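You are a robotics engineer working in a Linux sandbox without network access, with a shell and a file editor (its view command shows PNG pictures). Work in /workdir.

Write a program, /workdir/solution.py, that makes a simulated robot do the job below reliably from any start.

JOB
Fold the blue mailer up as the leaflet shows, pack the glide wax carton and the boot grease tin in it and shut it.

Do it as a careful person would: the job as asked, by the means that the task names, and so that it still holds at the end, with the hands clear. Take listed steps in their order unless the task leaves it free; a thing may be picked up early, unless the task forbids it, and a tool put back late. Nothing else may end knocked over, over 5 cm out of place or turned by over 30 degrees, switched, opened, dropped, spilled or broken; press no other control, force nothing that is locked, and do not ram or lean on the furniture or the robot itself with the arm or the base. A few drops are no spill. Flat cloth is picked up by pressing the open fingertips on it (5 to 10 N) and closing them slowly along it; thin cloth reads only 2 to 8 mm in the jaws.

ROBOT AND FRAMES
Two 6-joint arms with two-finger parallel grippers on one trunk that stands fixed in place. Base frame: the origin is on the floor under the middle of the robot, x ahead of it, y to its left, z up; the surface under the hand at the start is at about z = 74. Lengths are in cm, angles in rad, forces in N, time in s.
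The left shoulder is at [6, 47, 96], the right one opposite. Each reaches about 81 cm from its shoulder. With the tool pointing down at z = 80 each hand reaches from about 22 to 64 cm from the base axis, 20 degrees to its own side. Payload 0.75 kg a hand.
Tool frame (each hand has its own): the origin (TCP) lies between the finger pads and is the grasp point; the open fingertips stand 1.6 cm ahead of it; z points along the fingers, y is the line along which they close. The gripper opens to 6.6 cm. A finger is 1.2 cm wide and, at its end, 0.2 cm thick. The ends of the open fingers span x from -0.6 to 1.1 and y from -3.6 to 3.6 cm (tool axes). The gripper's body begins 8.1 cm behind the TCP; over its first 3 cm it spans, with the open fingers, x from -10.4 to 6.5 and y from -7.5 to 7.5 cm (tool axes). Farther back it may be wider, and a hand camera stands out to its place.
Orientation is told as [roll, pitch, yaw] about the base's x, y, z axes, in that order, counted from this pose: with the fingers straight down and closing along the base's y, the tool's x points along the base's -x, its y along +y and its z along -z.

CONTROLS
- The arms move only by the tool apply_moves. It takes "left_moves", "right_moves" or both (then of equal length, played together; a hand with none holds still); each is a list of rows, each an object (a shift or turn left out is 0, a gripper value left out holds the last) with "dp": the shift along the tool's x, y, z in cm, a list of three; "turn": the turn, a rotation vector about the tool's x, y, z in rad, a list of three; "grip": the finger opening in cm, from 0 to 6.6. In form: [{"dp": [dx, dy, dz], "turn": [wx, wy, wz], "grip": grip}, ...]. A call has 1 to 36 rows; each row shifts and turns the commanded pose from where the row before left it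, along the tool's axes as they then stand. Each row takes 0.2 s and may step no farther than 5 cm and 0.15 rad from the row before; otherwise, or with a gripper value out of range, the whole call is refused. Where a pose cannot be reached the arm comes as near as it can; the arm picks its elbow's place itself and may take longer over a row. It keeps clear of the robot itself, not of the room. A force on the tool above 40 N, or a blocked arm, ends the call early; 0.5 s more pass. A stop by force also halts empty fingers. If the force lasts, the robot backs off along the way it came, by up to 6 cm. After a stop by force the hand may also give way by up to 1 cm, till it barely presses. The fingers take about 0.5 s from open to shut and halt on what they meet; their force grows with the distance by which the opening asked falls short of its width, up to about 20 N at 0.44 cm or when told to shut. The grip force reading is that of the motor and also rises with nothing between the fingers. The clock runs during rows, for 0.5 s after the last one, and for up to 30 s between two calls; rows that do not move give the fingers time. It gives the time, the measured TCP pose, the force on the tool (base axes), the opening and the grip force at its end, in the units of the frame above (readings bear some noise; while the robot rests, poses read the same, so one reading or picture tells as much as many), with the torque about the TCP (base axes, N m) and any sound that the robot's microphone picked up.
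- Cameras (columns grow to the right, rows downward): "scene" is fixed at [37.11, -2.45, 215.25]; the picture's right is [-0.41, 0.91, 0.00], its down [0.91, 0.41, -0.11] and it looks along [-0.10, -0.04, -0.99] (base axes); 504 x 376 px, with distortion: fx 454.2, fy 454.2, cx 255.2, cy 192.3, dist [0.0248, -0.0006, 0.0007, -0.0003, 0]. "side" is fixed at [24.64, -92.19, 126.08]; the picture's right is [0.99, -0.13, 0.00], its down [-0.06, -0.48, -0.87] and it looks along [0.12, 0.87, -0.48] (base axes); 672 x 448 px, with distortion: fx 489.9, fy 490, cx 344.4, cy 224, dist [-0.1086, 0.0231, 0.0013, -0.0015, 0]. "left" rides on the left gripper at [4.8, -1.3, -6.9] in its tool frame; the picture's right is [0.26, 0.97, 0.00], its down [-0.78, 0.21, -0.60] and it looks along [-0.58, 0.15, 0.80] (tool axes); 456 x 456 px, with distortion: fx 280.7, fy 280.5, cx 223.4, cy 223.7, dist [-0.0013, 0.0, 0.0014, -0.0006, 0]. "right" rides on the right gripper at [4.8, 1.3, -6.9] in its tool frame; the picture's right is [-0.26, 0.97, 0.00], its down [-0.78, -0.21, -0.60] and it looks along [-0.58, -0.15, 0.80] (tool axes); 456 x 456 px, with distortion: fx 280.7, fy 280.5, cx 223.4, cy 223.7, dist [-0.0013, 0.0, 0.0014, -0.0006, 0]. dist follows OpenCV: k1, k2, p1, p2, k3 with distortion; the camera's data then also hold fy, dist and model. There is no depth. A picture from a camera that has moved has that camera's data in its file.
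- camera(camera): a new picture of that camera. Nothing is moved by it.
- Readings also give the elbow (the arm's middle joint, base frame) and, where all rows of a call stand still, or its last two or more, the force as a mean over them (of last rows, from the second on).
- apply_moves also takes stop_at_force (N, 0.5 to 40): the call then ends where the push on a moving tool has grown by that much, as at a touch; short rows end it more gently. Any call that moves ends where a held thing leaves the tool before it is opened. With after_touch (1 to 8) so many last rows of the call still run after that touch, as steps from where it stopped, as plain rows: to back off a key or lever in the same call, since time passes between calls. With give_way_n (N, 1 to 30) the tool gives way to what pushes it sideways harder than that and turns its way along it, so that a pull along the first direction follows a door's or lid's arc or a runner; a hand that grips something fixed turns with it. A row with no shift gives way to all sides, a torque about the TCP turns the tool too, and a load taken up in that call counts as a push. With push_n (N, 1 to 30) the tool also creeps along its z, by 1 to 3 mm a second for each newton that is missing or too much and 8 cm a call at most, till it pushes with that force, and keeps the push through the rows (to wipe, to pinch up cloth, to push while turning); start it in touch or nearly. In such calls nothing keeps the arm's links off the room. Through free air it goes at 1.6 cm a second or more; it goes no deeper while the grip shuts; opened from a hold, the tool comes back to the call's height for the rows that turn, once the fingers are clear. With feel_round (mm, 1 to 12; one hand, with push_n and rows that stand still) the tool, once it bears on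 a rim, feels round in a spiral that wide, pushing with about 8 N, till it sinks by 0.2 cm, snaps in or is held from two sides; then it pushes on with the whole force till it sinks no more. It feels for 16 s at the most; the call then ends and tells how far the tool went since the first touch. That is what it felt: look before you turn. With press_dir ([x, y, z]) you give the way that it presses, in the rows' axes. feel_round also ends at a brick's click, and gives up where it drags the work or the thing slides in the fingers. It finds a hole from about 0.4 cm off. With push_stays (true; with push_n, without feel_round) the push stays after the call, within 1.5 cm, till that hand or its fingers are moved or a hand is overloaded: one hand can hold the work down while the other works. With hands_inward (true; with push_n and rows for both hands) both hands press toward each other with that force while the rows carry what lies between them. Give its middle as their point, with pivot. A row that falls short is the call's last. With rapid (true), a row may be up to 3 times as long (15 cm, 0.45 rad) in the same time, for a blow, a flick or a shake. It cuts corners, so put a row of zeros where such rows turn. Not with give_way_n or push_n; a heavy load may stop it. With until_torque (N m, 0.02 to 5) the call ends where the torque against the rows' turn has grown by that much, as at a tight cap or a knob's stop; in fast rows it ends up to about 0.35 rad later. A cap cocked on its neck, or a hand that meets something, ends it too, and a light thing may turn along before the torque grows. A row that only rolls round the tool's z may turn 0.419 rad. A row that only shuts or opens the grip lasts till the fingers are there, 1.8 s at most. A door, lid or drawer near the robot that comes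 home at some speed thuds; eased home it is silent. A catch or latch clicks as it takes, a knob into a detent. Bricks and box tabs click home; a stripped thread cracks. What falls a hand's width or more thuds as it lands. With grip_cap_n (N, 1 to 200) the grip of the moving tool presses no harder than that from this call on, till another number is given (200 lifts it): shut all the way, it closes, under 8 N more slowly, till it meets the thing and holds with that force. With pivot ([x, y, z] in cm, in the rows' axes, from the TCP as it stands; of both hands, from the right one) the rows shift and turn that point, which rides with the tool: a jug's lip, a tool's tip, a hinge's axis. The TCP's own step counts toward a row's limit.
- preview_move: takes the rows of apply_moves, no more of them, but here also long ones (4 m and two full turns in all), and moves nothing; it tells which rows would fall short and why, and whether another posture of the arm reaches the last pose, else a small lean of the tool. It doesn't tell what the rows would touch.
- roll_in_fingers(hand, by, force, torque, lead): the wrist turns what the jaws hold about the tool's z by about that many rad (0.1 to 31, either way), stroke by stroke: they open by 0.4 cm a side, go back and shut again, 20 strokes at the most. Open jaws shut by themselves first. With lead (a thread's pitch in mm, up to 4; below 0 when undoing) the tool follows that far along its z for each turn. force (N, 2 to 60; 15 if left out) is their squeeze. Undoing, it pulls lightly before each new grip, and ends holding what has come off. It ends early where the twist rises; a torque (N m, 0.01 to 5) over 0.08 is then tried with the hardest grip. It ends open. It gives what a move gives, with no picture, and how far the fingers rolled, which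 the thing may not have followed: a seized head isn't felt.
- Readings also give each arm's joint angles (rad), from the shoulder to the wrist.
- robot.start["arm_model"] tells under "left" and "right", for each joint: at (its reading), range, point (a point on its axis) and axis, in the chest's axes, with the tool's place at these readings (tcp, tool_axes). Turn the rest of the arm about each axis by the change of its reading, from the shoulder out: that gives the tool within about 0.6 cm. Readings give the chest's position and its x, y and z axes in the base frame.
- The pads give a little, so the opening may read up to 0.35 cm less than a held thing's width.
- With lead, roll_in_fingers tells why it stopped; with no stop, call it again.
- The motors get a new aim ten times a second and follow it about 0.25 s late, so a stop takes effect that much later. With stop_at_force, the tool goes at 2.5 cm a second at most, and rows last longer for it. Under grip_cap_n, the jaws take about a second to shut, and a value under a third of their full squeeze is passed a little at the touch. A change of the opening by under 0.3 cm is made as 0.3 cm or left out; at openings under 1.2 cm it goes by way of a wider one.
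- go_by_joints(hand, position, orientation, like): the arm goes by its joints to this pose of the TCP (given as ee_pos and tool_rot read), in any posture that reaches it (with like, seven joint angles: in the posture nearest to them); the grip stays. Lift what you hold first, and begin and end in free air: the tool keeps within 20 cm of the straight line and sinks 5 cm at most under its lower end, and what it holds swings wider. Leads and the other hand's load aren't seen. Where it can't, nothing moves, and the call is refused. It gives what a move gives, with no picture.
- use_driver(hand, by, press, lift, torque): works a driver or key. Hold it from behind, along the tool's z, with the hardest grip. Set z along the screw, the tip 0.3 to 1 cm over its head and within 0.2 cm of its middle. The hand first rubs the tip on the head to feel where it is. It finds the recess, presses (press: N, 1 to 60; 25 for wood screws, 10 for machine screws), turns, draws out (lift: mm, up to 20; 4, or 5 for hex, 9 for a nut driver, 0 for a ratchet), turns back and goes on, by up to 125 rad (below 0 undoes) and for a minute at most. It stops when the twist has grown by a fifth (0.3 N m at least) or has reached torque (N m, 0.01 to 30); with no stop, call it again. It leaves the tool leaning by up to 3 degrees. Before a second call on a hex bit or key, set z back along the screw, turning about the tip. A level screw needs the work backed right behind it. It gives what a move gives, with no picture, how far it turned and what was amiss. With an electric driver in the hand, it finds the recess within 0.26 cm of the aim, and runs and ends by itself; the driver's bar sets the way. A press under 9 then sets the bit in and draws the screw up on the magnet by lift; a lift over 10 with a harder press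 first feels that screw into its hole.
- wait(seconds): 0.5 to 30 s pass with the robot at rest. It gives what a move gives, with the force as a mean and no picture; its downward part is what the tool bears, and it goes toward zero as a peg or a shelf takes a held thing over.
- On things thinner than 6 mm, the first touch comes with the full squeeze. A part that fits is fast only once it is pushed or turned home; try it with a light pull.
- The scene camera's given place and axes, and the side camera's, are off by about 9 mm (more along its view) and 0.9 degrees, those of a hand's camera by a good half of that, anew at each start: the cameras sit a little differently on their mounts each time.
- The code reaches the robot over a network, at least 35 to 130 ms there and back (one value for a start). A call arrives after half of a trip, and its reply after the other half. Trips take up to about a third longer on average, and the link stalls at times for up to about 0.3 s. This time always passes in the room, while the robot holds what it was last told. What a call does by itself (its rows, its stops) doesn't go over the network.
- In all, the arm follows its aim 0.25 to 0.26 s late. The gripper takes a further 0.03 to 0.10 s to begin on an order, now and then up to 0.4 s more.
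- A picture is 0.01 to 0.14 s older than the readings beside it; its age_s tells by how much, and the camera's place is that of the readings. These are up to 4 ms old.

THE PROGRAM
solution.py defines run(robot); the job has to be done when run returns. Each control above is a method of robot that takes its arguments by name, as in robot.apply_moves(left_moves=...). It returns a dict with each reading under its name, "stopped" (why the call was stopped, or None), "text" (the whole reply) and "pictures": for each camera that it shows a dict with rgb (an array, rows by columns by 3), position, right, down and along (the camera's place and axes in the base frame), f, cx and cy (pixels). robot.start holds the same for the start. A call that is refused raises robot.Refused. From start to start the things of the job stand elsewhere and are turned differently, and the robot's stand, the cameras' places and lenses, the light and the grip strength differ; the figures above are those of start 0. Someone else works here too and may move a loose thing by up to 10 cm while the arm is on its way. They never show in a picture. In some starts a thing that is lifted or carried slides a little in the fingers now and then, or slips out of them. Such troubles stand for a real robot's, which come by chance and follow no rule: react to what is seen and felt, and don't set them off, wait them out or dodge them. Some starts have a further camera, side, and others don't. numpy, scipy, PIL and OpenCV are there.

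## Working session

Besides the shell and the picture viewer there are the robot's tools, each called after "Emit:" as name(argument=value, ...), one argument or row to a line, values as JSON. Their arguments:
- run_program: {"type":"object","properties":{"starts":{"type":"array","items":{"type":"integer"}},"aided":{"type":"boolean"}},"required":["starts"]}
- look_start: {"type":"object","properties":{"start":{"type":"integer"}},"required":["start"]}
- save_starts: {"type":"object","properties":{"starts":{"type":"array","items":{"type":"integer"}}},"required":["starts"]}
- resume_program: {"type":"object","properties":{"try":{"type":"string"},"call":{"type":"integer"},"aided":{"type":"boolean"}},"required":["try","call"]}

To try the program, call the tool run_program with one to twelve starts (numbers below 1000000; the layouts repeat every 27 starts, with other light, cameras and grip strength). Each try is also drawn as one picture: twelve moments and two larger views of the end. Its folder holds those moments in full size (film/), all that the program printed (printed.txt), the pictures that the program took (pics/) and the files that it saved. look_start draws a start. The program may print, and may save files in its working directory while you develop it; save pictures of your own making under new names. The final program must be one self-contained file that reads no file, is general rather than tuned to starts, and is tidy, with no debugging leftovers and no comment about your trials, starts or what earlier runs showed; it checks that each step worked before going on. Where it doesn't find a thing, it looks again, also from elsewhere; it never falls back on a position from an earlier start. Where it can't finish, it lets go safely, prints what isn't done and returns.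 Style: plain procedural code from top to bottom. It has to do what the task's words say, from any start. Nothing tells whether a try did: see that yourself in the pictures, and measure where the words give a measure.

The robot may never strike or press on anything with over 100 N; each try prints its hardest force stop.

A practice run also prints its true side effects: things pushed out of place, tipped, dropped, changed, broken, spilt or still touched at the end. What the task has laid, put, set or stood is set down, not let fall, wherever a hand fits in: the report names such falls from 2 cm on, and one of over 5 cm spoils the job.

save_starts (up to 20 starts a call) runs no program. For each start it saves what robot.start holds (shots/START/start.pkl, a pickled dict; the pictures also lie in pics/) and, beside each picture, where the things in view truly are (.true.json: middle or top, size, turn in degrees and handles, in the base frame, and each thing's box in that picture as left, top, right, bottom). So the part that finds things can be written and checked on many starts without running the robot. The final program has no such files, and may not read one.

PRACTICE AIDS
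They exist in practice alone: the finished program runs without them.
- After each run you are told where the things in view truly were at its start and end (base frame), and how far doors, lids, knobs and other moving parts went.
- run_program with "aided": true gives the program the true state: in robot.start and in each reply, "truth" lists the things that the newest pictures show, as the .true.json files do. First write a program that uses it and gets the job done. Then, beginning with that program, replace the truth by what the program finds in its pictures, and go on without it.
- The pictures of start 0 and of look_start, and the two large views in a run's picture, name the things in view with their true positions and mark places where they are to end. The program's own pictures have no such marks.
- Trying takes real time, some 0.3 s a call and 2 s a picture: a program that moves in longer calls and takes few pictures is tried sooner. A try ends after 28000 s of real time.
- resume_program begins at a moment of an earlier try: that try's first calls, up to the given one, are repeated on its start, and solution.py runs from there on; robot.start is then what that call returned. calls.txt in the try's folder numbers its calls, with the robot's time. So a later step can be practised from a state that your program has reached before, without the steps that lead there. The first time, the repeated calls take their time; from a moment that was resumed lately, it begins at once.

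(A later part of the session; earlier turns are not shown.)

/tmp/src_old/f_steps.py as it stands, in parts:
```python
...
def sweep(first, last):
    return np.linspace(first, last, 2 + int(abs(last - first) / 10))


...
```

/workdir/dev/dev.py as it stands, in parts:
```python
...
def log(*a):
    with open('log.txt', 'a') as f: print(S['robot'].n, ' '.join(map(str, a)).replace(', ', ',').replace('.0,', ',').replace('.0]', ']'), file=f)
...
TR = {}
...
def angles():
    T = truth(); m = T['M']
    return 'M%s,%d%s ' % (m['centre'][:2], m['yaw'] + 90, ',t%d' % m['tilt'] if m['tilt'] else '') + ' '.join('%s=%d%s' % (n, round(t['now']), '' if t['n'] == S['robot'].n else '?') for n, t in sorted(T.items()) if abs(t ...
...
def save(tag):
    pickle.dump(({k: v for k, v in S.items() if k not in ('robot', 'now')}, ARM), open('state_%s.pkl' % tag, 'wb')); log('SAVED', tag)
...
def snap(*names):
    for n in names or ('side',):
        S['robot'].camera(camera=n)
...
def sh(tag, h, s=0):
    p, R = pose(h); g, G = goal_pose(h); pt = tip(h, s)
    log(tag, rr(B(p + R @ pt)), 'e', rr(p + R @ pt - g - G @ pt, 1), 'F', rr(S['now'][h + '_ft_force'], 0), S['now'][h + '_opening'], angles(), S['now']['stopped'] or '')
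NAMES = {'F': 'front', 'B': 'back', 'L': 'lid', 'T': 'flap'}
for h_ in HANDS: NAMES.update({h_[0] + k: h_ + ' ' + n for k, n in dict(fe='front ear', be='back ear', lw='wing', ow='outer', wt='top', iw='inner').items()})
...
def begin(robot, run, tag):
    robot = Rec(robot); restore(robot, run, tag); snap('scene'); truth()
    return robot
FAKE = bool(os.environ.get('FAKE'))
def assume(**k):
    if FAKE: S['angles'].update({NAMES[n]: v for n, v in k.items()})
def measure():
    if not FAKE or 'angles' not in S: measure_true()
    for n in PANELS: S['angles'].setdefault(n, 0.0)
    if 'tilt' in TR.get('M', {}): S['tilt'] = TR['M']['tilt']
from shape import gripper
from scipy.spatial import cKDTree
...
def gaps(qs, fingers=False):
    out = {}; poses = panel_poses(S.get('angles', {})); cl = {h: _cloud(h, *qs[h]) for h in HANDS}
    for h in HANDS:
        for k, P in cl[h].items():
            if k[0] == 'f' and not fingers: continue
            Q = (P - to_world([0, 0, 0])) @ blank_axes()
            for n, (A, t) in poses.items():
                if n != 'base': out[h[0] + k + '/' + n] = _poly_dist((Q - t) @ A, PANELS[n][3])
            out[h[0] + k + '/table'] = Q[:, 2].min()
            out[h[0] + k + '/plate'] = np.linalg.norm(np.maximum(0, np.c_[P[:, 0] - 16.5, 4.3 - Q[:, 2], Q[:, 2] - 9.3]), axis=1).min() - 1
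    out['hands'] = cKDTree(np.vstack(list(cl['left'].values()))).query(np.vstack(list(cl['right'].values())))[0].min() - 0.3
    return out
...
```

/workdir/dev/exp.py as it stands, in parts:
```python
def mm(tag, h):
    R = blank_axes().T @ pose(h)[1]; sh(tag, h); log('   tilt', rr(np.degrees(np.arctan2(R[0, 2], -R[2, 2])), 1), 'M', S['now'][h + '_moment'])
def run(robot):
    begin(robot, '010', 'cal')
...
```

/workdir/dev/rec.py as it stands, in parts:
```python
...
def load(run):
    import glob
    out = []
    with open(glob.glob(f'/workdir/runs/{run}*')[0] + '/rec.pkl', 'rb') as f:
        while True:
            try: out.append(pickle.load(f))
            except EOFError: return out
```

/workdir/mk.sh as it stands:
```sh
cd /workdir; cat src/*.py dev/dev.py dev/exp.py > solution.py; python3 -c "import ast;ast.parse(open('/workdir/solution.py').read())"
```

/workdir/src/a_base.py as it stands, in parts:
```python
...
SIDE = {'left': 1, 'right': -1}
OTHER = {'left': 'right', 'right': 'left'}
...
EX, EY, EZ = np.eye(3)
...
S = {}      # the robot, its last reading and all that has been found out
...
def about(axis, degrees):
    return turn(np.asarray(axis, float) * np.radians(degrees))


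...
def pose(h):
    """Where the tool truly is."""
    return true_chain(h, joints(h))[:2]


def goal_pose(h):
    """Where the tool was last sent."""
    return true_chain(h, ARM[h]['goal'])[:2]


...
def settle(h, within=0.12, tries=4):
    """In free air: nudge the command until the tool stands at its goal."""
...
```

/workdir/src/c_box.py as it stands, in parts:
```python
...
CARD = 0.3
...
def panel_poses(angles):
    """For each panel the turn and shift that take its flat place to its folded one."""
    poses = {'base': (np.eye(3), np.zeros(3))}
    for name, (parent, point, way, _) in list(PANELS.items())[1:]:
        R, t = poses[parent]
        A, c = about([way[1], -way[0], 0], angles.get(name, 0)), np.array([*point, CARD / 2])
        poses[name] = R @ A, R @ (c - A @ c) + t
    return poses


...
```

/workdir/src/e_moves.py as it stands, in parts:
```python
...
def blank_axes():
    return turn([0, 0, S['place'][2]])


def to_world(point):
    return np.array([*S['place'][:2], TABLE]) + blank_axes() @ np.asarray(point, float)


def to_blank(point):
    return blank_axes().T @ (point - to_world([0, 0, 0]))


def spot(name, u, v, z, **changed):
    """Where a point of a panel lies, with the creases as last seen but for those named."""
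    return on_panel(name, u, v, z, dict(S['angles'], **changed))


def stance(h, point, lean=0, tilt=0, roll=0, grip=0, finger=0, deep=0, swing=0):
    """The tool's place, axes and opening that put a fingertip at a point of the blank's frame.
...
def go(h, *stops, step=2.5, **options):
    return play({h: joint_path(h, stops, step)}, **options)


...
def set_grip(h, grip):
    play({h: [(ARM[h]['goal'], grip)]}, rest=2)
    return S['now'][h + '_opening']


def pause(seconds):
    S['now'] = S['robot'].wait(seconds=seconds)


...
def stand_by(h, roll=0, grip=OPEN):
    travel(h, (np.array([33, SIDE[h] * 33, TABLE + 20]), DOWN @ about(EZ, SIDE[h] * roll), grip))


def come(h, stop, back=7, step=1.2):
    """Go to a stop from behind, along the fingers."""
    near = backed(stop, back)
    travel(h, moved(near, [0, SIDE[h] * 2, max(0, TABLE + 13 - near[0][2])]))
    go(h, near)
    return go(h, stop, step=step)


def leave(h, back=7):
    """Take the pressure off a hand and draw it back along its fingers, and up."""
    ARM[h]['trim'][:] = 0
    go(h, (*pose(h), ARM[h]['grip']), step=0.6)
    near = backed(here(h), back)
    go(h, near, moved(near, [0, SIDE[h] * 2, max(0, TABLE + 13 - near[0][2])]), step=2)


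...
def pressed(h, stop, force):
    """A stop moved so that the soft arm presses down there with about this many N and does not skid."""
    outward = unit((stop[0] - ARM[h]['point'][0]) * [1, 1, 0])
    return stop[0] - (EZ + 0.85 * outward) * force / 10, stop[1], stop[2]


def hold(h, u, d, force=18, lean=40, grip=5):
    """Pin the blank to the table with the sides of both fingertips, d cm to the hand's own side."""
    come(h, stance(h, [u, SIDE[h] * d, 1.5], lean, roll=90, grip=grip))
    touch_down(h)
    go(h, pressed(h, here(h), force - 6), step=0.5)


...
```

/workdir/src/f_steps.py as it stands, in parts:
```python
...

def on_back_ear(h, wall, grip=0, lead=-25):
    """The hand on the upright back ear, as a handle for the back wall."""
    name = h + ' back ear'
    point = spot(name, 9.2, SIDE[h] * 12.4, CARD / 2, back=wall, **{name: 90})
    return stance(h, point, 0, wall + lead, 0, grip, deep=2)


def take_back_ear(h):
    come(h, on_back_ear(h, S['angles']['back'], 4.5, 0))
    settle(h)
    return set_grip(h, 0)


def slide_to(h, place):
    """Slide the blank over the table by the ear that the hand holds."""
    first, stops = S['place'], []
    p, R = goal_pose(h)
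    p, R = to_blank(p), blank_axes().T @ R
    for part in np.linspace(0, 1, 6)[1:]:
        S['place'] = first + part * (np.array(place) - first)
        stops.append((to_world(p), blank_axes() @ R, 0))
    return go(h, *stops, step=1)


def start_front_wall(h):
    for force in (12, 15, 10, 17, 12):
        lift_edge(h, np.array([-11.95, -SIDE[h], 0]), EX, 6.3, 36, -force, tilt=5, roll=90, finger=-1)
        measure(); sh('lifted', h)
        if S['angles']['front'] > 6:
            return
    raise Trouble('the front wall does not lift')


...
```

View /workdir/start0/pics/000_side.png

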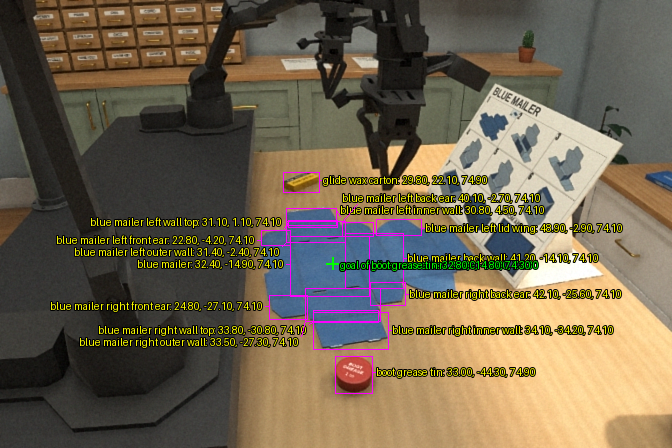

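```bash
cd /workdir && ls runs/032_start13 runs/032_start13/pics | head -40 && cat runs/032_start13/log.txt | tail -30 && cat dev/fake.py dev/shape.py dev/rec.py dev/mont.py dev/exp_survey.py; ls v
```

```text
runs/032_start13:
calls.txt
film
film.png
log.txt
pics
printed.txt
rec.pkl
solution.py
state_back.pkl
state_back0.pkl
state_ear.pkl
state_slid.pkl

runs/032_start13/pics:
042_right.json
042_right.png
043_scene.json
043_scene.png
119_side.json
119_side.png
131_side.json
131_side.png
32 top [8.92,-6.02,2.32] e [0.4,-0.2,0.1] F [-8,-8,5] 3.0 M[36.6,0.4],-1 rbe=147 
37 ear [8.62,-14.17,11.67] e [-0.1,-0.1,-0.1] F [9,4,-6] 3.0 M[36.6,0.4],-1 rbe=82 
41 SAVED ear
46 pinch 0.17
46 pinched [9.32,-8.89,1.55] e [0.1,0.1,-0] F [-11,-10,1] 0.17 M[36.7,0.6],-2 rbe=90 
46    tilt -0.1 M [0.13,-0.24,0.01]
48 slid [9.22,-8.99,1.53] e [0.1,-0.3,-0] F [9,9,-5] 0.17 M[28.5,0.3],-1 rbe=90 
48    tilt -0.2 M [-0.08,0.05,0]
48 SAVED slid
56 regrip [8.7,-8.82,1.92] e [0.3,0.2,0.2] F [7,6,1] 0.17 M[28.5,0.5],-1 rbe=90 
56    tilt -24.3 M [0.04,0.11,0.02]
57 wall [8.07,-9.15,2.64] e [0.3,-0.1,0.4] F [9,9,-2] 0.17 M[28.5,0.3],-2 B=14 rbe=90 
57    tilt -10.0 M [-0.03,0.58,0.02]
58 wall [7.44,-9.19,3.09] e [0.4,0,0.5] F [8,8,-1] 0.17 M[28.5,0.3],-2 B=27 rbe=90 
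58    tilt 5.0 M [-0.14,0.54,-0.04]
59 wall [6.75,-9.17,3.48] e [0.5,0.1,0.7] F [5,6,2] 0.17 M[28.5,0.3],-2 B=40 rbe=89 
59    tilt 20.5 M [-0.26,0.46,-0.1]
60 wall [5.96,-9.21,3.72] e [0.6,0.2,1] F [-0,-2,14] 0.17 M[28.5,0.3],-2 B=54 rbe=90 
60    tilt 35.7 M [0.1,0.4,-0.02]
61 wall [5.11,-9.19,3.68] e [0.6,0.3,1.2] F [-2,-3,17] 0.2 M[28.5,0.3],-2 B=68 rbe=89 
61    tilt 51.0 M [-0.02,0.29,-0.03]
63 held [5.09,-9.17,3.66] e [0.6,0.4,1.2] F [-1,-2,16] 0.17 M[28.5,0.3],-1 B=68 rbe=89 
63    tilt 51.3 M [-0.07,0.03,-0.1]
64 down [6.94,-8.74,3.33] e [0.2,0.3,0.2] F [-6,-8,3] 0.17 M[28.1,0.6],-1,t2 B=33 rbe=90 
64    tilt 14.3 M [0.13,-0.16,0.12]
67 slid [7.42,-9.13,3.24] e [0.1,0.3,0.2] F [-6,-6,4] 0.17 M[36.1,0.5],0,t2 B=33 rbe=90 
67    tilt 14.3 M [-0.05,-0.04,0.06]
67 SAVED back0
71 end [5.53,-11.43,10.86] e [-0.1,-0.2,-0.5] F [9,10,-4] 3.98 M[36.1,0.5],0 B=33 rbe=85 
71 SAVED back
"""Kinematic stand-in: python3 dev/fake.py RUN CALL  (dry-runs solution.py from that recorded reply)"""
import sys, os, copy, pickle, numpy as np
sys.path.insert(0, '/workdir/dev')
from rec import load
G = {}; os.environ['FAKE'] = '1'
exec(compile(open('/workdir/solution.py').read(), '/workdir/solution.py', 'exec'), G)
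class Fake:
    class Refused(Exception): pass
    def __init__(s, start):
        s.start = start; s.now = dict(start); s.cmd = {}; s.q = {}; s.pics = dict(start.get('pictures') or {})
    def init(s):
        if not s.cmd:
            for h in G['HANDS']:
                s.q[h] = np.array(s.now[h + '_joint angles'])[G['JOINTS']]; s.cmd[h] = G['ARM'][h]['sent']
    def put(s, h):
        a = G['ARM'][h]; q = a['goal'].copy()
        p, R = G['true_chain'](h, q)[:2]; g = a['grip']
        low = min((p + R @ [0.3, k * g / 2, 1.64])[2] for k in (-1, 1))
        if low < 74.15: q = G['solve_arm'](h, p + [0, 0, 74.15 - low], R, q)[0]
        j = np.zeros(7); j[G['JOINTS']] = q; p, R = G['chain'](h, q)[:2]
        s.now = dict(s.now); s.now.update({h + '_joint angles': j.tolist(), h + '_ee_pos': p.tolist(), h + '_opening': g, 'stopped': None,
            h + '_tool_rot': G['Rotation'].from_matrix(R @ G['DOWN']).as_euler('xyz').tolist()})
    def apply_moves(s, **kw):
        for h in G['HANDS']:
            if h + '_moves' in kw: s.put(h)
        return s.now
    def go_by_joints(s, hand, **kw): s.put(hand); return s.now
    def wait(s, **kw): return s.now
    def camera(s, camera): return dict(s.now, pictures=s.pics)
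if __name__ == '__main__':
    rec = load(sys.argv[1]); r = {}
    for x in rec:
        if x[0] <= int(sys.argv[2]): r.update({k: v for k, v in x[3].items() if v is not None and not (isinstance(v, (list, dict)) and not v)}, stopped=None)
    os.makedirs('/tmp/fake', exist_ok=True); os.chdir('/tmp/fake'); open('log.txt', 'w')
    try: G['run'](Fake(r))
    finally: print(''.join(l for l in open('log.txt') if len(sys.argv) > 3 or 'near' in l or 'wrist' in l or 'SAVED' in l or '==' in l))
    print('dry run ok')
import numpy as np
import functools
def box(x,y,z,step=0.8):
    g=[np.linspace(a,b,max(2,int(abs(b-a)/step)+2)) for a,b in (x,y,z)]
    P=np.array(np.meshgrid(*g)).reshape(3,-1).T
    m=sum((P[:,i]==g[i][0])|(P[:,i]==g[i][-1]) for i in range(3))>=1
    return P[m]
@functools.lru_cache(None)
def gripper(g,hand='right'):
    parts={}
    for s,n in((1,'f+'),(-1,'f-')):
        P=[]
        for d in np.arange(0,9.01,0.4):
            x0,x1=-0.19-0.196*d,0.85+0.222*min(d,7); t=min(0.2+0.37*d,2.9)
            P+=[[x,s*(g/2+y),1.64-d] for x in np.linspace(x0,x1,4) for y in (0,t)]
        parts[n]=np.array(P)
    parts['rail']=box((-2.8,2.8),(-7.5,7.5),(-9.6,-7.4))
    parts['body']=box((-2.6,2.6),(-3.2,3.2),(-21,-9.6),1.5)
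    parts['d405']=np.r_[box((-10.8,-6),(-2.1,2.1),(-12.5,-8.8)),box((-6,-2.6),(-1.5,1.5),(-13,-11))]
    y=1.5 if hand=='right' else -1.5; parts['cam']=box((3,6.6),(y-1,y+1),(-9.2,-7.0))
    return parts
"""Development wrapper: records every call and reply."""
import pickle, time, os
class Rec:
    def __init__(self, robot):
        self.r = robot; self.start = robot.start; self.Refused = robot.Refused; self.n = 0
        self.f = open('rec.pkl', 'wb'); self.dump('start', {}, robot.start)
    def dump(self, name, kw, r):
        d = dict(r); d['pictures'] = {k: dict(v) for k, v in (r.get('pictures') or {}).items()}
        pickle.dump((self.n, name, kw, d, time.time()), self.f); self.f.flush()
    def __getattr__(self, name):
        def call(**kw):
            r = getattr(self.r, name)(**kw); self.n += 1; self.dump(name, kw, r); self.last = r
            return r
        return call
def load(run):
    import glob
    out = []
    with open(glob.glob(f'/workdir/runs/{run}*')[0] + '/rec.pkl', 'rb') as f:
        while True:
            try: out.append(pickle.load(f))
            except EOFError: return out
import sys,glob,cv2,numpy as np,os
# usage: mont.py run pattern cols size [first last]
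d=glob.glob(f'/workdir/runs/{sys.argv[1]}*')[0]
fs=sorted(f for p in sys.argv[2].split(',') for f in glob.glob(f'{d}/pics/*{p}*.png'))
if len(sys.argv)>5: fs=[f for f in fs if int(sys.argv[5])<=int(os.path.basename(f).split('_')[0])<=int(sys.argv[6])]
cols=int(sys.argv[3]);sz=int(sys.argv[4])
ims=[]
for f in fs:
    i=cv2.imread(f)
    if i.shape[0]==i.shape[1]: i=i[::-1,::-1]
    else:
        h,w=i.shape[:2]; i=i[:,(w-h)//2:(w+h)//2]
    i=cv2.resize(i,(sz,sz),interpolation=cv2.INTER_AREA if sz<i.shape[0] else cv2.INTER_CUBIC).copy()
    cv2.putText(i,os.path.basename(f)[:-4],(3,14),0,0.5,(0,255,255),1); ims.append(i)
while len(ims)%cols: ims.append(ims[0]*0)
cv2.imwrite('/workdir/v/a.png',np.vstack([np.hstack(ims[i:i+cols]) for i in range(0,len(ims),cols)]))
def survey(place):
    sights, views = [], {h: [] for h in HANDS}
    c = np.array([place[0], place[1], TABLE])
    for h in HANDS:
        s = SIDE[h]
        move(OTHER[h], [33, -s * 33, 96], DOWN)
        for dx, dy, z, roll, pitch, yaw in [(0, 16, 22, 10, 0, 10), (-4, 18, 14, 45, 0, 0), (-3, 8, 12, 25, 10, 30), (4, 12, 13, 35, 15, 70),
                                            (0, 20, 12, 20, 0, 95), (-4, 6, 16, 20, -10, 60), (3, 14, 15, 50, 20, 30), (-2, 18, 14, 0, 10, 45)]:
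            R = about(EX, -s * roll) @ about(EY, pitch) @ about(EZ, -s * yaw) @ DOWN
            move(h, c + [dx, s * dy, z], R)
            v = look(h); views[h].append(v)
            t = sight_of(h, v, place)
            if t: sights.append(t)
            else: log('no sight', h, dx, dy)
    mounts = {}
    for h in HANDS:
        x, info = fit_mount(h, views[h]); mounts[h] = x, whitener(info, [0.06] * 3 + [0.002] * 3)
    place, rms = calibrate(sights, mounts, place)
    for h in HANDS: log(h, 'mount', rr(mounts[h][0][:3]), rr(ARM[h]['cal'][12:15]), 'q', rr(np.degrees(ARM[h]['cal'][:6]), 1), 'base', rr(ARM[h]['cal'][6:9]))
    log('place', rr(place, 3), 'rms', rr(rms), len(sights))
    return place
def run(robot):
    robot = Rec(robot); set_up(robot)
    S['place'] = survey(true_place()); save('cal')
    move('left', [33, 33, 96], DOWN)
    h = 'right'
    for roll, pitch, grip, pt in ((0, 0, 6.6, (0.3, -3.3, 1.6)), (30, 0, 6.6, (0.3, -3.3, 1.6)), (55, 0, 6.6, (0.3, -3.3, 1.6)), (30, 0, 0, (0.3, 0, 1.6)), (0, -30, 0, (0.85, 0, 1.6))):
        R = about(EX, roll) @ about(EY, pitch) @ DOWN; pt = np.array(pt)
        at = lambda z: np.array([33, -27, z]) - R @ pt
        move(h, at(80), R, grip); status('up', h, pt)
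        move(h, at(75.2), step=1); status('near', h, pt); settle(h); status('settled', h, pt)
        for z in np.arange(74.9, 73.5, -0.2):
            move(h, at(z)); status('d', h, pt)
            if pose(h)[0][2] - goal_pose(h)[0][2] > 0.4: break
        move(h, at(80)); ARM[h]['trim'][:] = 0
a.png
b.png
blank_avg.png
c.png
```

```bash
cd /workdir && ls pics shots | head -60; ls runs; python3 -c "
import cv2
a=cv2.imread('runs/032_start13/pics/119_side.png');b=cv2.imread('runs/032_start13/pics/131_side.png')
import numpy as np
cv2.imwrite('v/a.png',np.hstack([a[40:420,150:650],b[40:420,150:650]]))"
```

```text
pics:

shots:
0
1
10
11
12
13
14
15
16
17
18
19
2
20
21
22
23
24
25
26
3
4
5
6
7
8
9
003_start0
004_start13
005_start13
006_start13
007_start13
008_start13
008_start26
009_start13
010_start13
011_start13
012_start13
013_start13
014_start13
015_start13
016_start13
017_start13
018_start13
019_start13
020_start13
021_start13
022_start13
023_start13
024_start13
025_start13
026_start13
027_start13
028_start13
029_start13
030_start13
031_start13
032_start13
```

View /workdir/v/a.png

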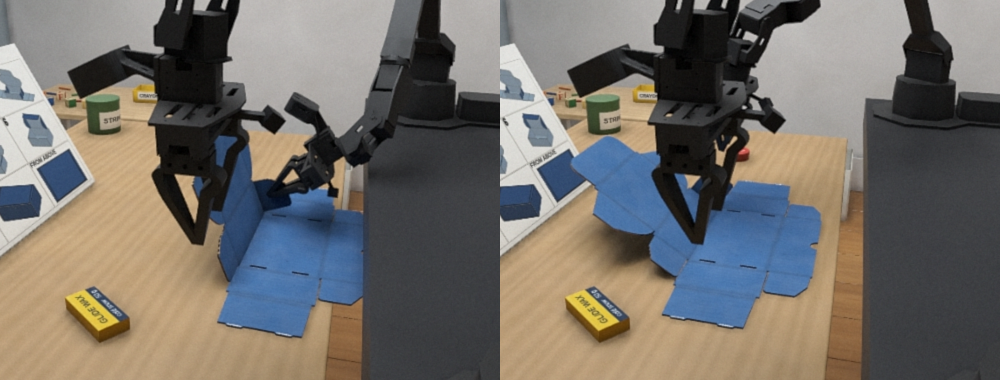

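```bash
cd /workdir && python3 - <<'E'
s=open('src/f_steps.py').read()
i=s.index('def start_front_wall')
s=s[:i]+'''def raise_back_wall(h):
    set_grip(h, 2)
    go(h, on_back_ear(h, 0, 2), step=1)
    settle(h)
    set_grip(h, 0)
    go(h, *[pressed(h, on_back_ear(h, b), b / 10) for b in sweep(5, 92)], step=0.5); mm('wall', h)
    pause(5)
    go(h, *[pressed(h, on_back_ear(h, b), max(0, b - 45) / 5) for b in sweep(88, 8)], step=0.7); mm('rocked', h)


def on_front_wall(h, wall, rocked=0, grip=0, lag=0):
    """The hand on the front wall, with the bottom rocked up about its back crease."""
    crease = np.array([5.65, 0, 0])
    point = crease + about(EY, rocked) @ (spot('front', -10.6, SIDE[h] * 5, CARD / 2, front=wall) - crease)
    return stance(h, point, 12, 90 - wall - rocked - lag, 90, grip, deep=1.64)


def raise_front_wall(h):
    o, rocked = OTHER[h], S['tilt']
    come(h, on_front_wall(h, 0, rocked, 4, 12), back=6)
    settle(h)
    log('pinch', set_grip(h, 0)); mm('pinched', h); snap()
    set_grip(o, 3)
    leave(o)
    stand_by(o)
    first, stops = S['place'].copy(), []
    for part in np.linspace(0, 1, 9)[1:]:
        S['place'] = first + [part * (34 - first[0]), 0, 0]
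        stops.append(pressed(h, on_front_wall(h, 12 + 78 * part, rocked * (1 - part)), 6 * part ** 2))
    go(h, *stops, step=0.6); mm('down', h); assume(F=110)
    go(h, *[pressed(h, on_front_wall(h, a), 7) for a in sweep(95, 122)], step=0.5); mm('over', h); snap()
    pause(3)
    go(h, *[on_front_wall(h, a) for a in sweep(115, 68)], step=0.7); mm('back', h); assume(F=62)
    set_grip(h, 2.5)
    leave(h, 5)


def crease_front_wall(h, top):
    def at(a, off=0.0):
        return stance(h, spot('front', -10.8, SIDE[h] * 4.5, -off, front=a), 15, np.interp(a, [70, 150], [25, 0]), 0, 0)
    first = S['angles']['front']
    come(h, at(first, 1.5), back=5)
    for a0, a1 in ((first, 100), (100, 130), (130, top)):
        go(h, *[at(a) for a in sweep(a0, a1)], step=0.5); sh('front', h)
    pause(3); snap()
    go(h, *[at(a) for a in sweep(top, 80)], at(80, 1.2), step=1)
    leave(h, 5)
'''
open('src/f_steps.py','w').write(s)
open('dev/dev.py','a').write('''def mm(tag, h):
    R = blank_axes().T @ pose(h)[1]; sh(tag + ' t%.0f' % np.degrees(np.arctan2(R[0, 2], -R[2, 2])), h)
''')
open('dev/exp.py','w').write('''def run(robot):
    begin(robot, '032', 'slid')
    h, o = 'right', 'left'
    measure(); assume(rbe=90)
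    raise_back_wall(h); assume(B=42); measure(); sh('seesaw', h); save('rocked')
    if FAKE: S['tilt'] = 40
    raise_front_wall(o)
    measure(); sh('front', o); save('front1')
    hold(o, 3.0, 2, 22, grip=3); measure(); sh('hold', o)
    crease_front_wall(h, 165); assume(F=82)
    leave(o); measure(); sh('end', h); save('front2'); snap()
''')
E
./mk.sh && sed -n 80,84p runs/032_start13/calls.txt && python3 dev/fake.py 032 48
```

```text
80 125.9 s apply_moves
81 128.5 s apply_moves
82 129.6 s wait
83 131.0 s apply_moves
84 132.1 s wait
4   near rbody/plate=-1.0 rcam/front=-0.8 rcam/table=-0.5
7   near rbody/plate=-1.0 rcam/front=-0.4 rcam/right front ear=-0.3
8 SAVED rocked
13   near rd405/lid=-1.4 rd405/right wing=-1.0 rd405/flap=-0.9
14   near rd405/lid=-1.4 rd405/right wing=-1.0 rd405/flap=-0.9
15   near rd405/flap=-0.9 rd405/lid=-0.1 rd405/right wing=0.5
21   near lrail/plate=-0.8
22   near lrail/plate=-0.8
23   near lrail/plate=-0.8
24   near lrail/plate=-0.6
25 SAVED front1
31   near lrail/left wing=0.6
32   near lrail/left wing=0.6
33   near lrail/left wing=0.7
36   near rcam/plate=-1.0
37   near rcam/plate=-1.0
42   near rcam/plate=0.3
43   near rcam/plate=0.3
47 SAVED front2

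dry run ok
```

```bash
cd /workdir && python3 - <<'E'
s=open('src/c_box.py').read()
s=s.replace("""    poses = {'base': (np.eye(3), np.zeros(3))}
""","""    A, c = about(EY, angles.get('rock', 0)), np.array([5.65, 0, CARD / 2])
    poses = {'base': (A, c - A @ c)}
""")
open('src/c_box.py','w').write(s)
s=open('src/f_steps.py').read()
s=s.replace("back=wall, **{name: 90})","back=wall, rock=0, **{name: 90})")
s=s.replace("""    go(h, *[pressed(h, on_back_ear(h, b), b / 10) for b in sweep(5, 92)], step=0.5); mm('wall', h)
    pause(5)
    go(h, *[pressed(h, on_back_ear(h, b), max(0, b - 45) / 5) for b in sweep(88, 8)], step=0.7); mm('rocked', h)
""","""    go(h, *[pressed(h, on_back_ear(h, b), b / 10) for b in sweep(5, 55)], step=0.5)
    first = S['place'].copy()
    go(h, *carried(lambda part: pressed(h, on_back_ear(h, 55 + 28 * part), 6), first + [6, 0, 0]), step=0.5); mm('wall', h)
    pause(8)
    go(h, *carried(lambda part: pressed(h, on_back_ear(h, 83 - 40 * part), 5 - 5 * part), first), step=0.7)
    go(h, *[on_back_ear(h, b) for b in sweep(40, 5)], step=0.7); mm('rocked', h)
""")
s=s.replace("""    crease = np.array([5.65, 0, 0])
    point = crease + about(EY, rocked) @ (spot('front', -10.6, SIDE[h] * 5, CARD / 2, front=wall) - crease)
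""","""    point = spot('front', -10.6, SIDE[h] * 5, CARD / 2, front=wall, rock=rocked)
""")
s=s.replace("rocked = OTHER[h], S['tilt']","rocked = OTHER[h], S['angles']['rock']").replace("on_front_wall(h, 0, rocked, 4, 12)","on_front_wall(h, 0, rocked, 4.5, 62 - rocked)")
s=s.replace("""    first, stops = S['place'].copy(), []
    for part in np.linspace(0, 1, 9)[1:]:
        S['place'] = first + [part * (34 - first[0]), 0, 0]
        stops.append(pressed(h, on_front_wall(h, 12 + 78 * part, rocked * (1 - part)), 6 * part ** 2))
    go(h, *stops, step=0.6); mm('down', h); assume(F=110)
""","""    S['angles']['rock'] = 0
    go(h, *carried(lambda part: pressed(h, on_front_wall(h, 62 - rocked + (28 + rocked) * part, rocked * (1 - part)), 6 * part ** 2),
                   [37, 0, 0]), step=0.6); mm('down', h); assume(F=110)
""")
s=s.replace("np.interp(a, [70, 150], [25, 0])","np.interp(a, [70, 150], [15, 0])")
i=s.index("def slide_to"); j=s.index("def raise_back_wall")
s=s[:i]+'''def carried(stop_at, place):
    """Stops, from part 0 to 1 of a movement, in which the blank also slides to a new place."""
    first, stops = S['place'], []
    for part in np.linspace(0, 1, 9)[1:]:
        S['place'] = first + part * (np.array(place) - first)
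        stops.append(stop_at(part))
    return stops


def slide_to(h, place):
    """Slide the blank over the table by what the hand holds."""
    p, R = goal_pose(h)
    p, R = to_blank(p), blank_axes().T @ R
    return go(h, *carried(lambda part: (to_world(p), blank_axes() @ R, 0), place), step=1)


'''+s[j:]
open('src/f_steps.py','w').write(s)
s=open('dev/dev.py').read()
s=s.replace("""    if 'tilt' in TR.get('M', {}): S['tilt'] = TR['M']['tilt']
""","""    if not FAKE and TR['M']['tilt'] > 12:
        b = S['angles']['rock'] = TR['M']['tilt']; S['place'][:2] -= 5.65 * (1 - np.cos(np.radians(b))) * blank_axes()[:2, 0]
""").replace("NAMES = {'F'","NAMES = {'R': 'rock', 'F'").replace("if n != 'base': out","if n != 'base' or S['angles'].get('rock'): out")
open('dev/dev.py','w').write(s)
s=open('dev/exp.py').read()
s=s.replace("assume(B=42)","assume(B=38, R=38)").replace("    if FAKE: S['tilt'] = 40\n","")
open('dev/exp.py','w').write(s)
E
./mk.sh && python3 dev/fake.py 032 48
```

```text
9 SAVED rocked
26 SAVED front1
39   near hands=0.6
40   near hands=0.6
48 SAVED front2

dry run ok
```

Emit:
resume_program(
  try="032_start13",
  call=82,
  aided=true,
)

```text
start 13: the program crashed; ended at 164 s after 15 calls; force stops 0; side effects: coach mailer front is still touched; coach mailer right back ear is still touched; picture: runs/033_start13/film.png
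truly, at the start (base frame, cm): blue mailer middle [36.8, 0.3, 74.1], turned -91.0 degrees; glide wax carton middle [48.6, 25.7, 74.9], turned -35.0 degrees; blue mailer inside top [37.2, 0.2, 74.3], turned -91.0 degrees; boot grease tin middle [44.0, -35.3, 74.9], turned -97.0 degrees; blue mailer right wall top middle [36.5, -15.7, 74.1], turned to 0.0 degrees (shut 90.0, open 0.0); blue mailer right outer wall middle [36.6, -12.2, 74.1], turned to -0.0 degrees (shut 90.0, open 0.0); blue mailer right inner wall middle [36.5, -19.2, 74.1], turned to 0.0 degrees (shut 90.0, open 0.0); blue mailer right back ear middle [45.3, -11.4, 74.1], turned to 0.0 degrees (shut 90.0, open 0.0); blue mailer right front ear middle [27.9, -11.1, 74.1], turned to -0.0 degrees (shut 90.0, open 0.0); blue mailer left outer wall middle [37.0, 12.7, 74.1], turned to -0.0 degrees (shut 90.0, open 0.0); blue mailer left front ear middle [28.3, 11.9, 74.1], turned to -0.0 degrees (shut 90.0, open 0.0); blue mailer right lid wing middle [54.1, -10.6, 74.1], turned to 0.0 degrees (shut 90.0, open 0.0); blue mailer left wall top middle [37.1, 16.2, 74.1], turned to 0.0 degrees (shut 90.0, open 0.0); blue mailer back wall middle [45.6, 0.1, 74.1], turned to -0.0 degrees (shut 90.0, open 0.0); blue mailer left inner wall middle [37.2, 19.7, 74.1], turned to 0.0 degrees (shut 90.0, open 0.0); blue mailer front wall middle [28.0, 0.4, 74.1], turned to 0.0 degrees (shut 90.0, open 0.0)
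truly, at the end (base frame, cm): blue mailer middle [28.1, 0.6, 76.0], turned -91.0 degrees; glide wax carton middle [48.6, 25.7, 74.9], turned -35.0 degrees; blue mailer inside top [28.5, 0.6, 76.1], turned -91.0 degrees; boot grease tin middle [44.0, -35.3, 74.9], turned -97.0 degrees; blue mailer right back ear middle [37.0, -8.5, 77.3], turned to 89.7 degrees (shut 90.0, open 0.0); blue mailer right lid wing middle [45.3, -10.1, 74.2], turned to 0.0 degrees (shut 90.0, open 0.0); blue mailer back wall middle [36.9, 0.5, 74.8], turned to -4.2 degrees (shut 90.0, open 0.0); blue mailer right outer wall middle [27.9, -11.9, 76.0], turned to -0.0 degrees (shut 90.0, open 0.0); blue mailer right wall top middle [27.9, -15.4, 76.0], turned to 0.0 degrees (shut 90.0, open 0.0); blue mailer lid middle [45.4, 0.4, 74.2], turned to 9.4 degrees (shut 90.0, open 0.0); blue mailer right inner wall middle [27.8, -18.8, 76.0], turned to -0.0 degrees (shut 90.0, open 0.0); blue mailer right front ear middle [19.3, -10.7, 76.8], turned to -1.6 degrees (shut 90.0, open 0.0); blue mailer tuck flap middle [53.7, 0.3, 74.2], turned to 1.4 degrees (shut 90.0, open 0.0); blue mailer front wall middle [19.4, 0.8, 76.9], turned to -0.6 degrees (shut 90.0, open 0.0); blue mailer left back ear middle [36.9, 12.0, 74.9], turned to 0.4 degrees (shut 90.0, open 0.0); blue mailer left lid wing middle [45.6, 10.9, 74.3], turned to 1.1 degrees (shut 90.0, open 0.0)
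truly, parts that move: blue mailer right wall top turns from 90 (shut) to 0 (open) degrees: 0 at the start, 0 to 0 on the way, 0 at the end; blue mailer right outer wall turns from 90 (shut) to 0 (open) degrees: -0 at the start, -0 to 0.1 on the way, -0 at the end; blue mailer right inner wall turns from 90 (shut) to 0 (open) degrees: 0 at the start, 0 to 0 on the way, -0 at the end; blue mailer right back ear turns from 90 (shut) to 0 (open) degrees: 0 at the start, 0 to 147.7 on the way, 89.7 at the end; blue mailer right front ear turns from 90 (shut) to 0 (open) degrees: -0 at the start, -1.6 to -0 on the way, -1.6 at the end; blue mailer left outer wall turns from 90 (shut) to 0 (open) degrees: -0 at the start, -0 to -0 on the way, 0 at the end; blue mailer left front ear turns from 90 (shut) to 0 (open) degrees: -0 at the start, -0 to -0 on the way, 0 at the end; blue mailer right lid wing turns from 90 (shut) to 0 (open) degrees: 0 at the start, 0 to 0 on the way, 0 at the end
Traceback (most recent call last):
  File "solution.py", line 835, in run
    raise_front_wall(o)
    ~~~~~~~~~~~~~~~~^^^
  File "solution.py", line 679, in raise_front_wall
    o, rocked = OTHER[h], S['angles']['rock']
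                          ~~~~~~~~~~~^^^^^^^^
KeyError: 'rock'
```

```bash
cd /workdir && cat runs/033*/log.txt; python3 dev/mont.py 033 side 2 448
```

```text
11 wall t59 [4,-8.49,3.42] e [-0.1,0.9,1] F [-4,-4,10] 0.17 M[33.4,1.2],-3 B=68 rbe=87 
14 rocked t-19 [8.45,-8.69,2.42] e [0.2,0.3,0.5] F [-10,-10,2] 0.17 M[28.1,0.6],-1,t6 B=-4 L=10 T=1 llw=1 rbe=90 rfe=-2 
15 seesaw [8.86,-8.98,2.41] e [0.2,0.3,0.5] F [-9,-9,2] 0.17 M[28.1,0.6],-1,t6 B=-4 L=9 T=1 llw=1 rbe=90 rfe=-2 
15 SAVED rockedTraceback (most recent call last):
  File "/workdir/dev/mont.py", line 16, in <module>
    cv2.imwrite('/workdir/v/a.png',np.vstack([np.hstack(ims[i:i+cols]) for i in range(0,len(ims),cols)]))
                                   ~~~~~~~~~^^^^^^^^^^^^^^^^^^^^^^^^^^^^^^^^^^^^^^^^^^^^^^^^^^^^^^^^^^^^
    return _nx.concatenate(arrs, 0, dtype=dtype, casting=casting)
           ~~~~~~~~~~~~~~~^^^^^^^^^^^^^^^^^^^^^^^^^^^^^^^^^^^^^^^
ValueError: need at least one array to concatenate
```

View /workdir/runs/033_start13/film.png

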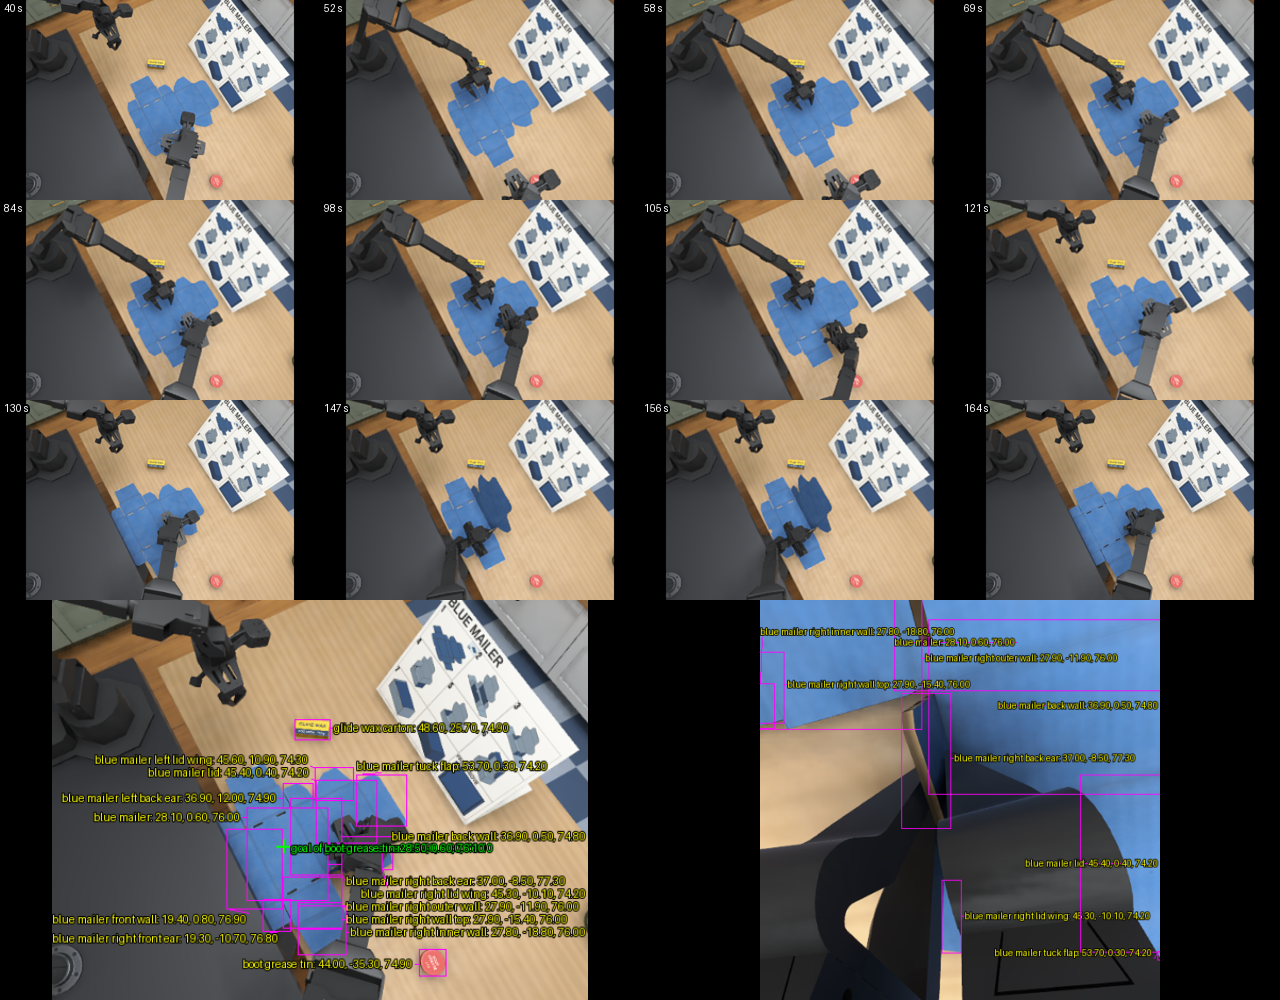

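```bash
cd /workdir && python3 - <<'E'
import sys; sys.path.insert(0,'dev')
from rec import load
import numpy as np
for n,name,kw,r,t in load('033'):
    T={x['name'].replace('blue mailer ',''):x for x in r.get('truth') or []}
    f=lambda k:(T[k].get('now'),T[k]['centre']) if k in T else None
    print(n,name,r['t'],r['right_opening'],r['right_moment'],T['blue mailer']['centre'] if T else '',T['blue mailer']['tilt'] if T else '',f('back wall'),f('lid'),f('front wall'))
E
ls runs/033*/film
```

```text
0 start 129.6 0.17 [-0.13, 0.09, -0.01] [28.5, 0.3, 74.2] 0 (-0.2, [37.3, 0.2, 74.2]) (0.2, [45.9, 0.1, 74.2]) (0.0, [19.7, 0.5, 74.2])
00_40s.png
01_52s.png
02_58s.png
03_69s.png
04_84s.png
05_98s.png
06_105s.png
07_121s.png
08_130s.png
09_147s.png
10_156s.png
11_164s.pngTraceback (most recent call last):
  File "<stdin>", line 7, in <module>
KeyError: 't'
```

```bash
cd /workdir && python3 - <<'E'
s=open('src/c_box.py').read()
s=s.replace("poses = {'base': (A, c - A @ c)}","poses = {'base': (A, c - A @ c + EZ * angles.get('lift', 0))}")
open('src/c_box.py','w').write(s)
s=open('src/f_steps.py').read()
i=s.index("def on_back_ear"); j=s.index("def take_back_ear")
s=s[:i]+'''def on_back_ear(h, wall, grip=0, lead=-25, lift=0):
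    """The hand on the upright back ear, as a handle for the back wall."""
    name = h + ' back ear'
    point = spot(name, 9.2, SIDE[h] * 12.4, CARD / 2, back=wall, rock=0, lift=lift, **{name: 90})
    return stance(h, point, 0, wall + lead, 0, grip, deep=2)


'''+s[j:]
i=s.index("def raise_back_wall"); j=s.index("def crease_front_wall")
s=s[:i]+'''def regrip_back_ear(h, lead):
    set_grip(h, 2); measure()
    go(h, on_back_ear(h, S['angles']['back'], 2, lead), step=1)
    settle(h)
    return set_grip(h, 0)


def raise_back_wall(h):
    regrip_back_ear(h, -25)
    go(h, *[pressed(h, on_back_ear(h, b), b / 8) for b in sweep(5, 55)], step=0.5); mm('wall', h)
    go(h, *carried(lambda part: pressed(h, on_back_ear(h, 55 + 25 * part), 7 + 8 * part), [33, 0, 0]), step=0.5); mm('wall', h)
    pause(5); mm('held', h)
    go(h, *[pressed(h, on_back_ear(h, b), (b - 42) / 5) for b in sweep(75, 42)], step=0.7); mm('down', h); assume(B=35)


def rock_blank(h):
    regrip_back_ear(h, -5)
    wall = S['angles']['back']
    go(h, *[on_back_ear(h, b, lead=-5) for b in sweep(wall, 12)], step=0.7)
    go(h, *carried(lambda part: on_back_ear(h, 12 - 22 * part, lead=-5, lift=4 * part), [28.5, 0, 0]), step=0.7); mm('rocked', h)
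    S['angles'].update(rock=wall + 10, lift=4)


def on_front_wall(h, wall, rocked=0, lift=0, grip=0, lag=0):
    """The hand on the front wall, with the bottom rocked up about its back crease."""
    point = spot('front', -10.6, SIDE[h] * 5, CARD / 2, front=wall, rock=rocked, lift=lift)
    return stance(h, point, 12, 90 - wall - rocked - lag, 90, grip, deep=1.64)


def raise_front_wall(h):
    o, rocked = OTHER[h], S['angles']['rock']
    come(h, on_front_wall(h, 0, rocked, 4, 5, 55 - rocked), back=6)
    settle(h)
    log('pinch', set_grip(h, 0)); mm('pinched', h); snap()
    set_grip(o, 3)
    leave(o)
    stand_by(o)
    S['angles'].update(rock=0, lift=0)

    def lowered(part):
        stop = on_front_wall(h, 55 - rocked + (35 + rocked) * part, rocked * (1 - part), max(0, 4 - 12 * part))
        return pressed(h, stop, 6 * part ** 2)
    go(h, *carried(lowered, [37, 0, 0]), step=0.6); mm('down', h); assume(F=110)
    go(h, *[pressed(h, on_front_wall(h, a), 7) for a in sweep(95, 122)], step=0.5); mm('over', h); snap()
    pause(3)
    go(h, *[on_front_wall(h, a) for a in sweep(115, 68)], step=0.7); mm('back', h); assume(F=62)
    set_grip(h, 2.5)
    leave(h, 5)


'''+s[j:]
open('src/f_steps.py','w').write(s)
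s=open('dev/dev.py').read()
s=s.replace("""    if not FAKE and TR['M']['tilt'] > 12:
        b = S['angles']['rock'] = TR['M']['tilt']; S['place'][:2] -= 5.65 * (1 - np.cos(np.radians(b))) * blank_axes()[:2, 0]
""","")
open('dev/dev.py','w').write(s)
open('dev/exp.py','w').write('''def run(robot):
    begin(robot, '032', 'slid')
    h, o = 'right', 'left'
    measure(); assume(rbe=90)
    raise_back_wall(h); save('back')
    rock_blank(h); save('rocked')
    raise_front_wall(o)
    measure(); sh('front', o); save('front1')
    hold(o, 3.0, 2, 22, grip=3); measure(); sh('hold', o)
    crease_front_wall(h, 165); assume(F=82)
    leave(o); measure(); sh('end', h); save('front2'); snap()
''')
E
./mk.sh && python3 dev/fake.py 032 48
```

```text
8 SAVED back
12   near rd405/flap=-0.1
13 SAVED rocked
30 SAVED front1
43   near hands=0.6
44   near hands=0.6
52 SAVED front2

dry run ok
```

Emit:
resume_program(
  try="032_start13",
  call=82,
  aided=true,
)

```text
start 13: the program ran to its end; ended at 245 s after 62 calls; force stops 0; side effects: none; picture: runs/034_start13/film.png
truly, at the start (base frame, cm): blue mailer middle [36.8, 0.3, 74.1], turned -91.0 degrees; glide wax carton middle [48.6, 25.7, 74.9], turned -35.0 degrees; blue mailer inside top [37.2, 0.2, 74.3], turned -91.0 degrees; boot grease tin middle [44.0, -35.3, 74.9], turned -97.0 degrees; blue mailer right wall top middle [36.5, -15.7, 74.1], turned to 0.0 degrees (shut 90.0, open 0.0); blue mailer right outer wall middle [36.6, -12.2, 74.1], turned to -0.0 degrees (shut 90.0, open 0.0); blue mailer right inner wall middle [36.5, -19.2, 74.1], turned to 0.0 degrees (shut 90.0, open 0.0); blue mailer right back ear middle [45.3, -11.4, 74.1], turned to 0.0 degrees (shut 90.0,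 open 0.0); blue mailer right front ear middle [27.9, -11.1, 74.1], turned to -0.0 degrees (shut 90.0, open 0.0); blue mailer left outer wall middle [37.0, 12.7, 74.1], turned to -0.0 degrees (shut 90.0, open 0.0); blue mailer left front ear middle [28.3, 11.9, 74.1], turned to -0.0 degrees (shut 90.0, open 0.0); blue mailer right lid wing middle [54.1, -10.6, 74.1], turned to 0.0 degrees (shut 90.0, open 0.0); blue mailer left wall top middle [37.1, 16.2, 74.1], turned to 0.0 degrees (shut 90.0, open 0.0); blue mailer back wall middle [45.6, 0.1, 74.1], turned to -0.0 degrees (shut 90.0, open 0.0); blue mailer left inner wall middle [37.2, 19.7, 74.1], turned to 0.0 degrees (shut 90.0, open 0.0); blue mailer front wall middle [28.0, 0.4, 74.1], turned to 0.0 degrees (shut 90.0, open 0.0)
truly, at the end (base frame, cm): blue mailer middle [40.4, 3.6, 75.7], turned -82.0 degrees; glide wax carton middle [48.6, 25.7, 74.9], turned -35.0 degrees; blue mailer inside top [40.8, 3.7, 75.8], turned -82.0 degrees; boot grease tin middle [44.0, -35.3, 74.9], turned -97.0 degrees; blue mailer left front ear middle [33.0, 14.2, 80.3], turned to -1.3 degrees (shut 90.0, open 0.0); blue mailer right front ear middle [36.4, -8.6, 80.3], turned to 0.3 degrees (shut 90.0, open 0.0); blue mailer left outer wall middle [38.6, 16.0, 75.7], turned to 0.1 degrees (shut 90.0, open 0.0); blue mailer front wall middle [34.7, 2.8, 80.4], turned to 68.7 degrees (shut 90.0, open 0.0); blue mailer left wall top middle [38.1, 19.4, 75.7], turned to 0.6 degrees (shut 90.0, open 0.0); blue mailer left back ear middle [47.1, 16.2, 74.3], turned to 1.1 degrees (shut 90.0, open 0.0); blue mailer left inner wall middle [37.6, 22.8, 75.8], turned to 0.3 degrees (shut 90.0, open 0.0); blue mailer back wall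 middle [48.9, 4.9, 74.3], turned to 18.0 degrees (shut 90.0, open 0.0); blue mailer right outer wall middle [42.2, -8.7, 75.7], turned to 0.0 degrees (shut 90.0, open 0.0); blue mailer right wall top middle [42.7, -12.2, 75.7], turned to -0.0 degrees (shut 90.0, open 0.0); blue mailer left lid wing middle [55.9, 16.5, 75.1], turned to 1.3 degrees (shut 90.0, open 0.0); blue mailer right back ear middle [50.0, -4.3, 76.8], turned to 84.0 degrees (shut 90.0, open 0.0)
truly, parts that move: blue mailer right wall top turns from 90 (shut) to 0 (open) degrees: 0 at the start, 0 to 0 on the way, -0 at the end; blue mailer right outer wall turns from 90 (shut) to 0 (open) degrees: -0 at the start, -0.3 to 1.2 on the way, 0 at the end; blue mailer right inner wall turns from 90 (shut) to 0 (open) degrees: 0 at the start, 0 to 0 on the way, 0 at the end; blue mailer right back ear turns from 90 (shut) to 0 (open) degrees: 0 at the start, 0 to 90.2 on the way, 84 at the end; blue mailer right front ear turns from 90 (shut) to 0 (open) degrees: -0 at the start, -0 to 0.3 on the way, 0.3 at the end; blue mailer left outer wall turns from 90 (shut) to 0 (open) degrees: -0 at the start, -0 to 0.8 on the way, 0.1 at the end; blue mailer left front ear turns from 90 (shut) to 0 (open) degrees: -0 at the start, -1.4 to 0.3 on the way, -1.3 at the end; blue mailer right lid wing turns from 90 (shut) to 0 (open) degrees: 0 at the start, 0 to 0 on the way, 0 at the end
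```

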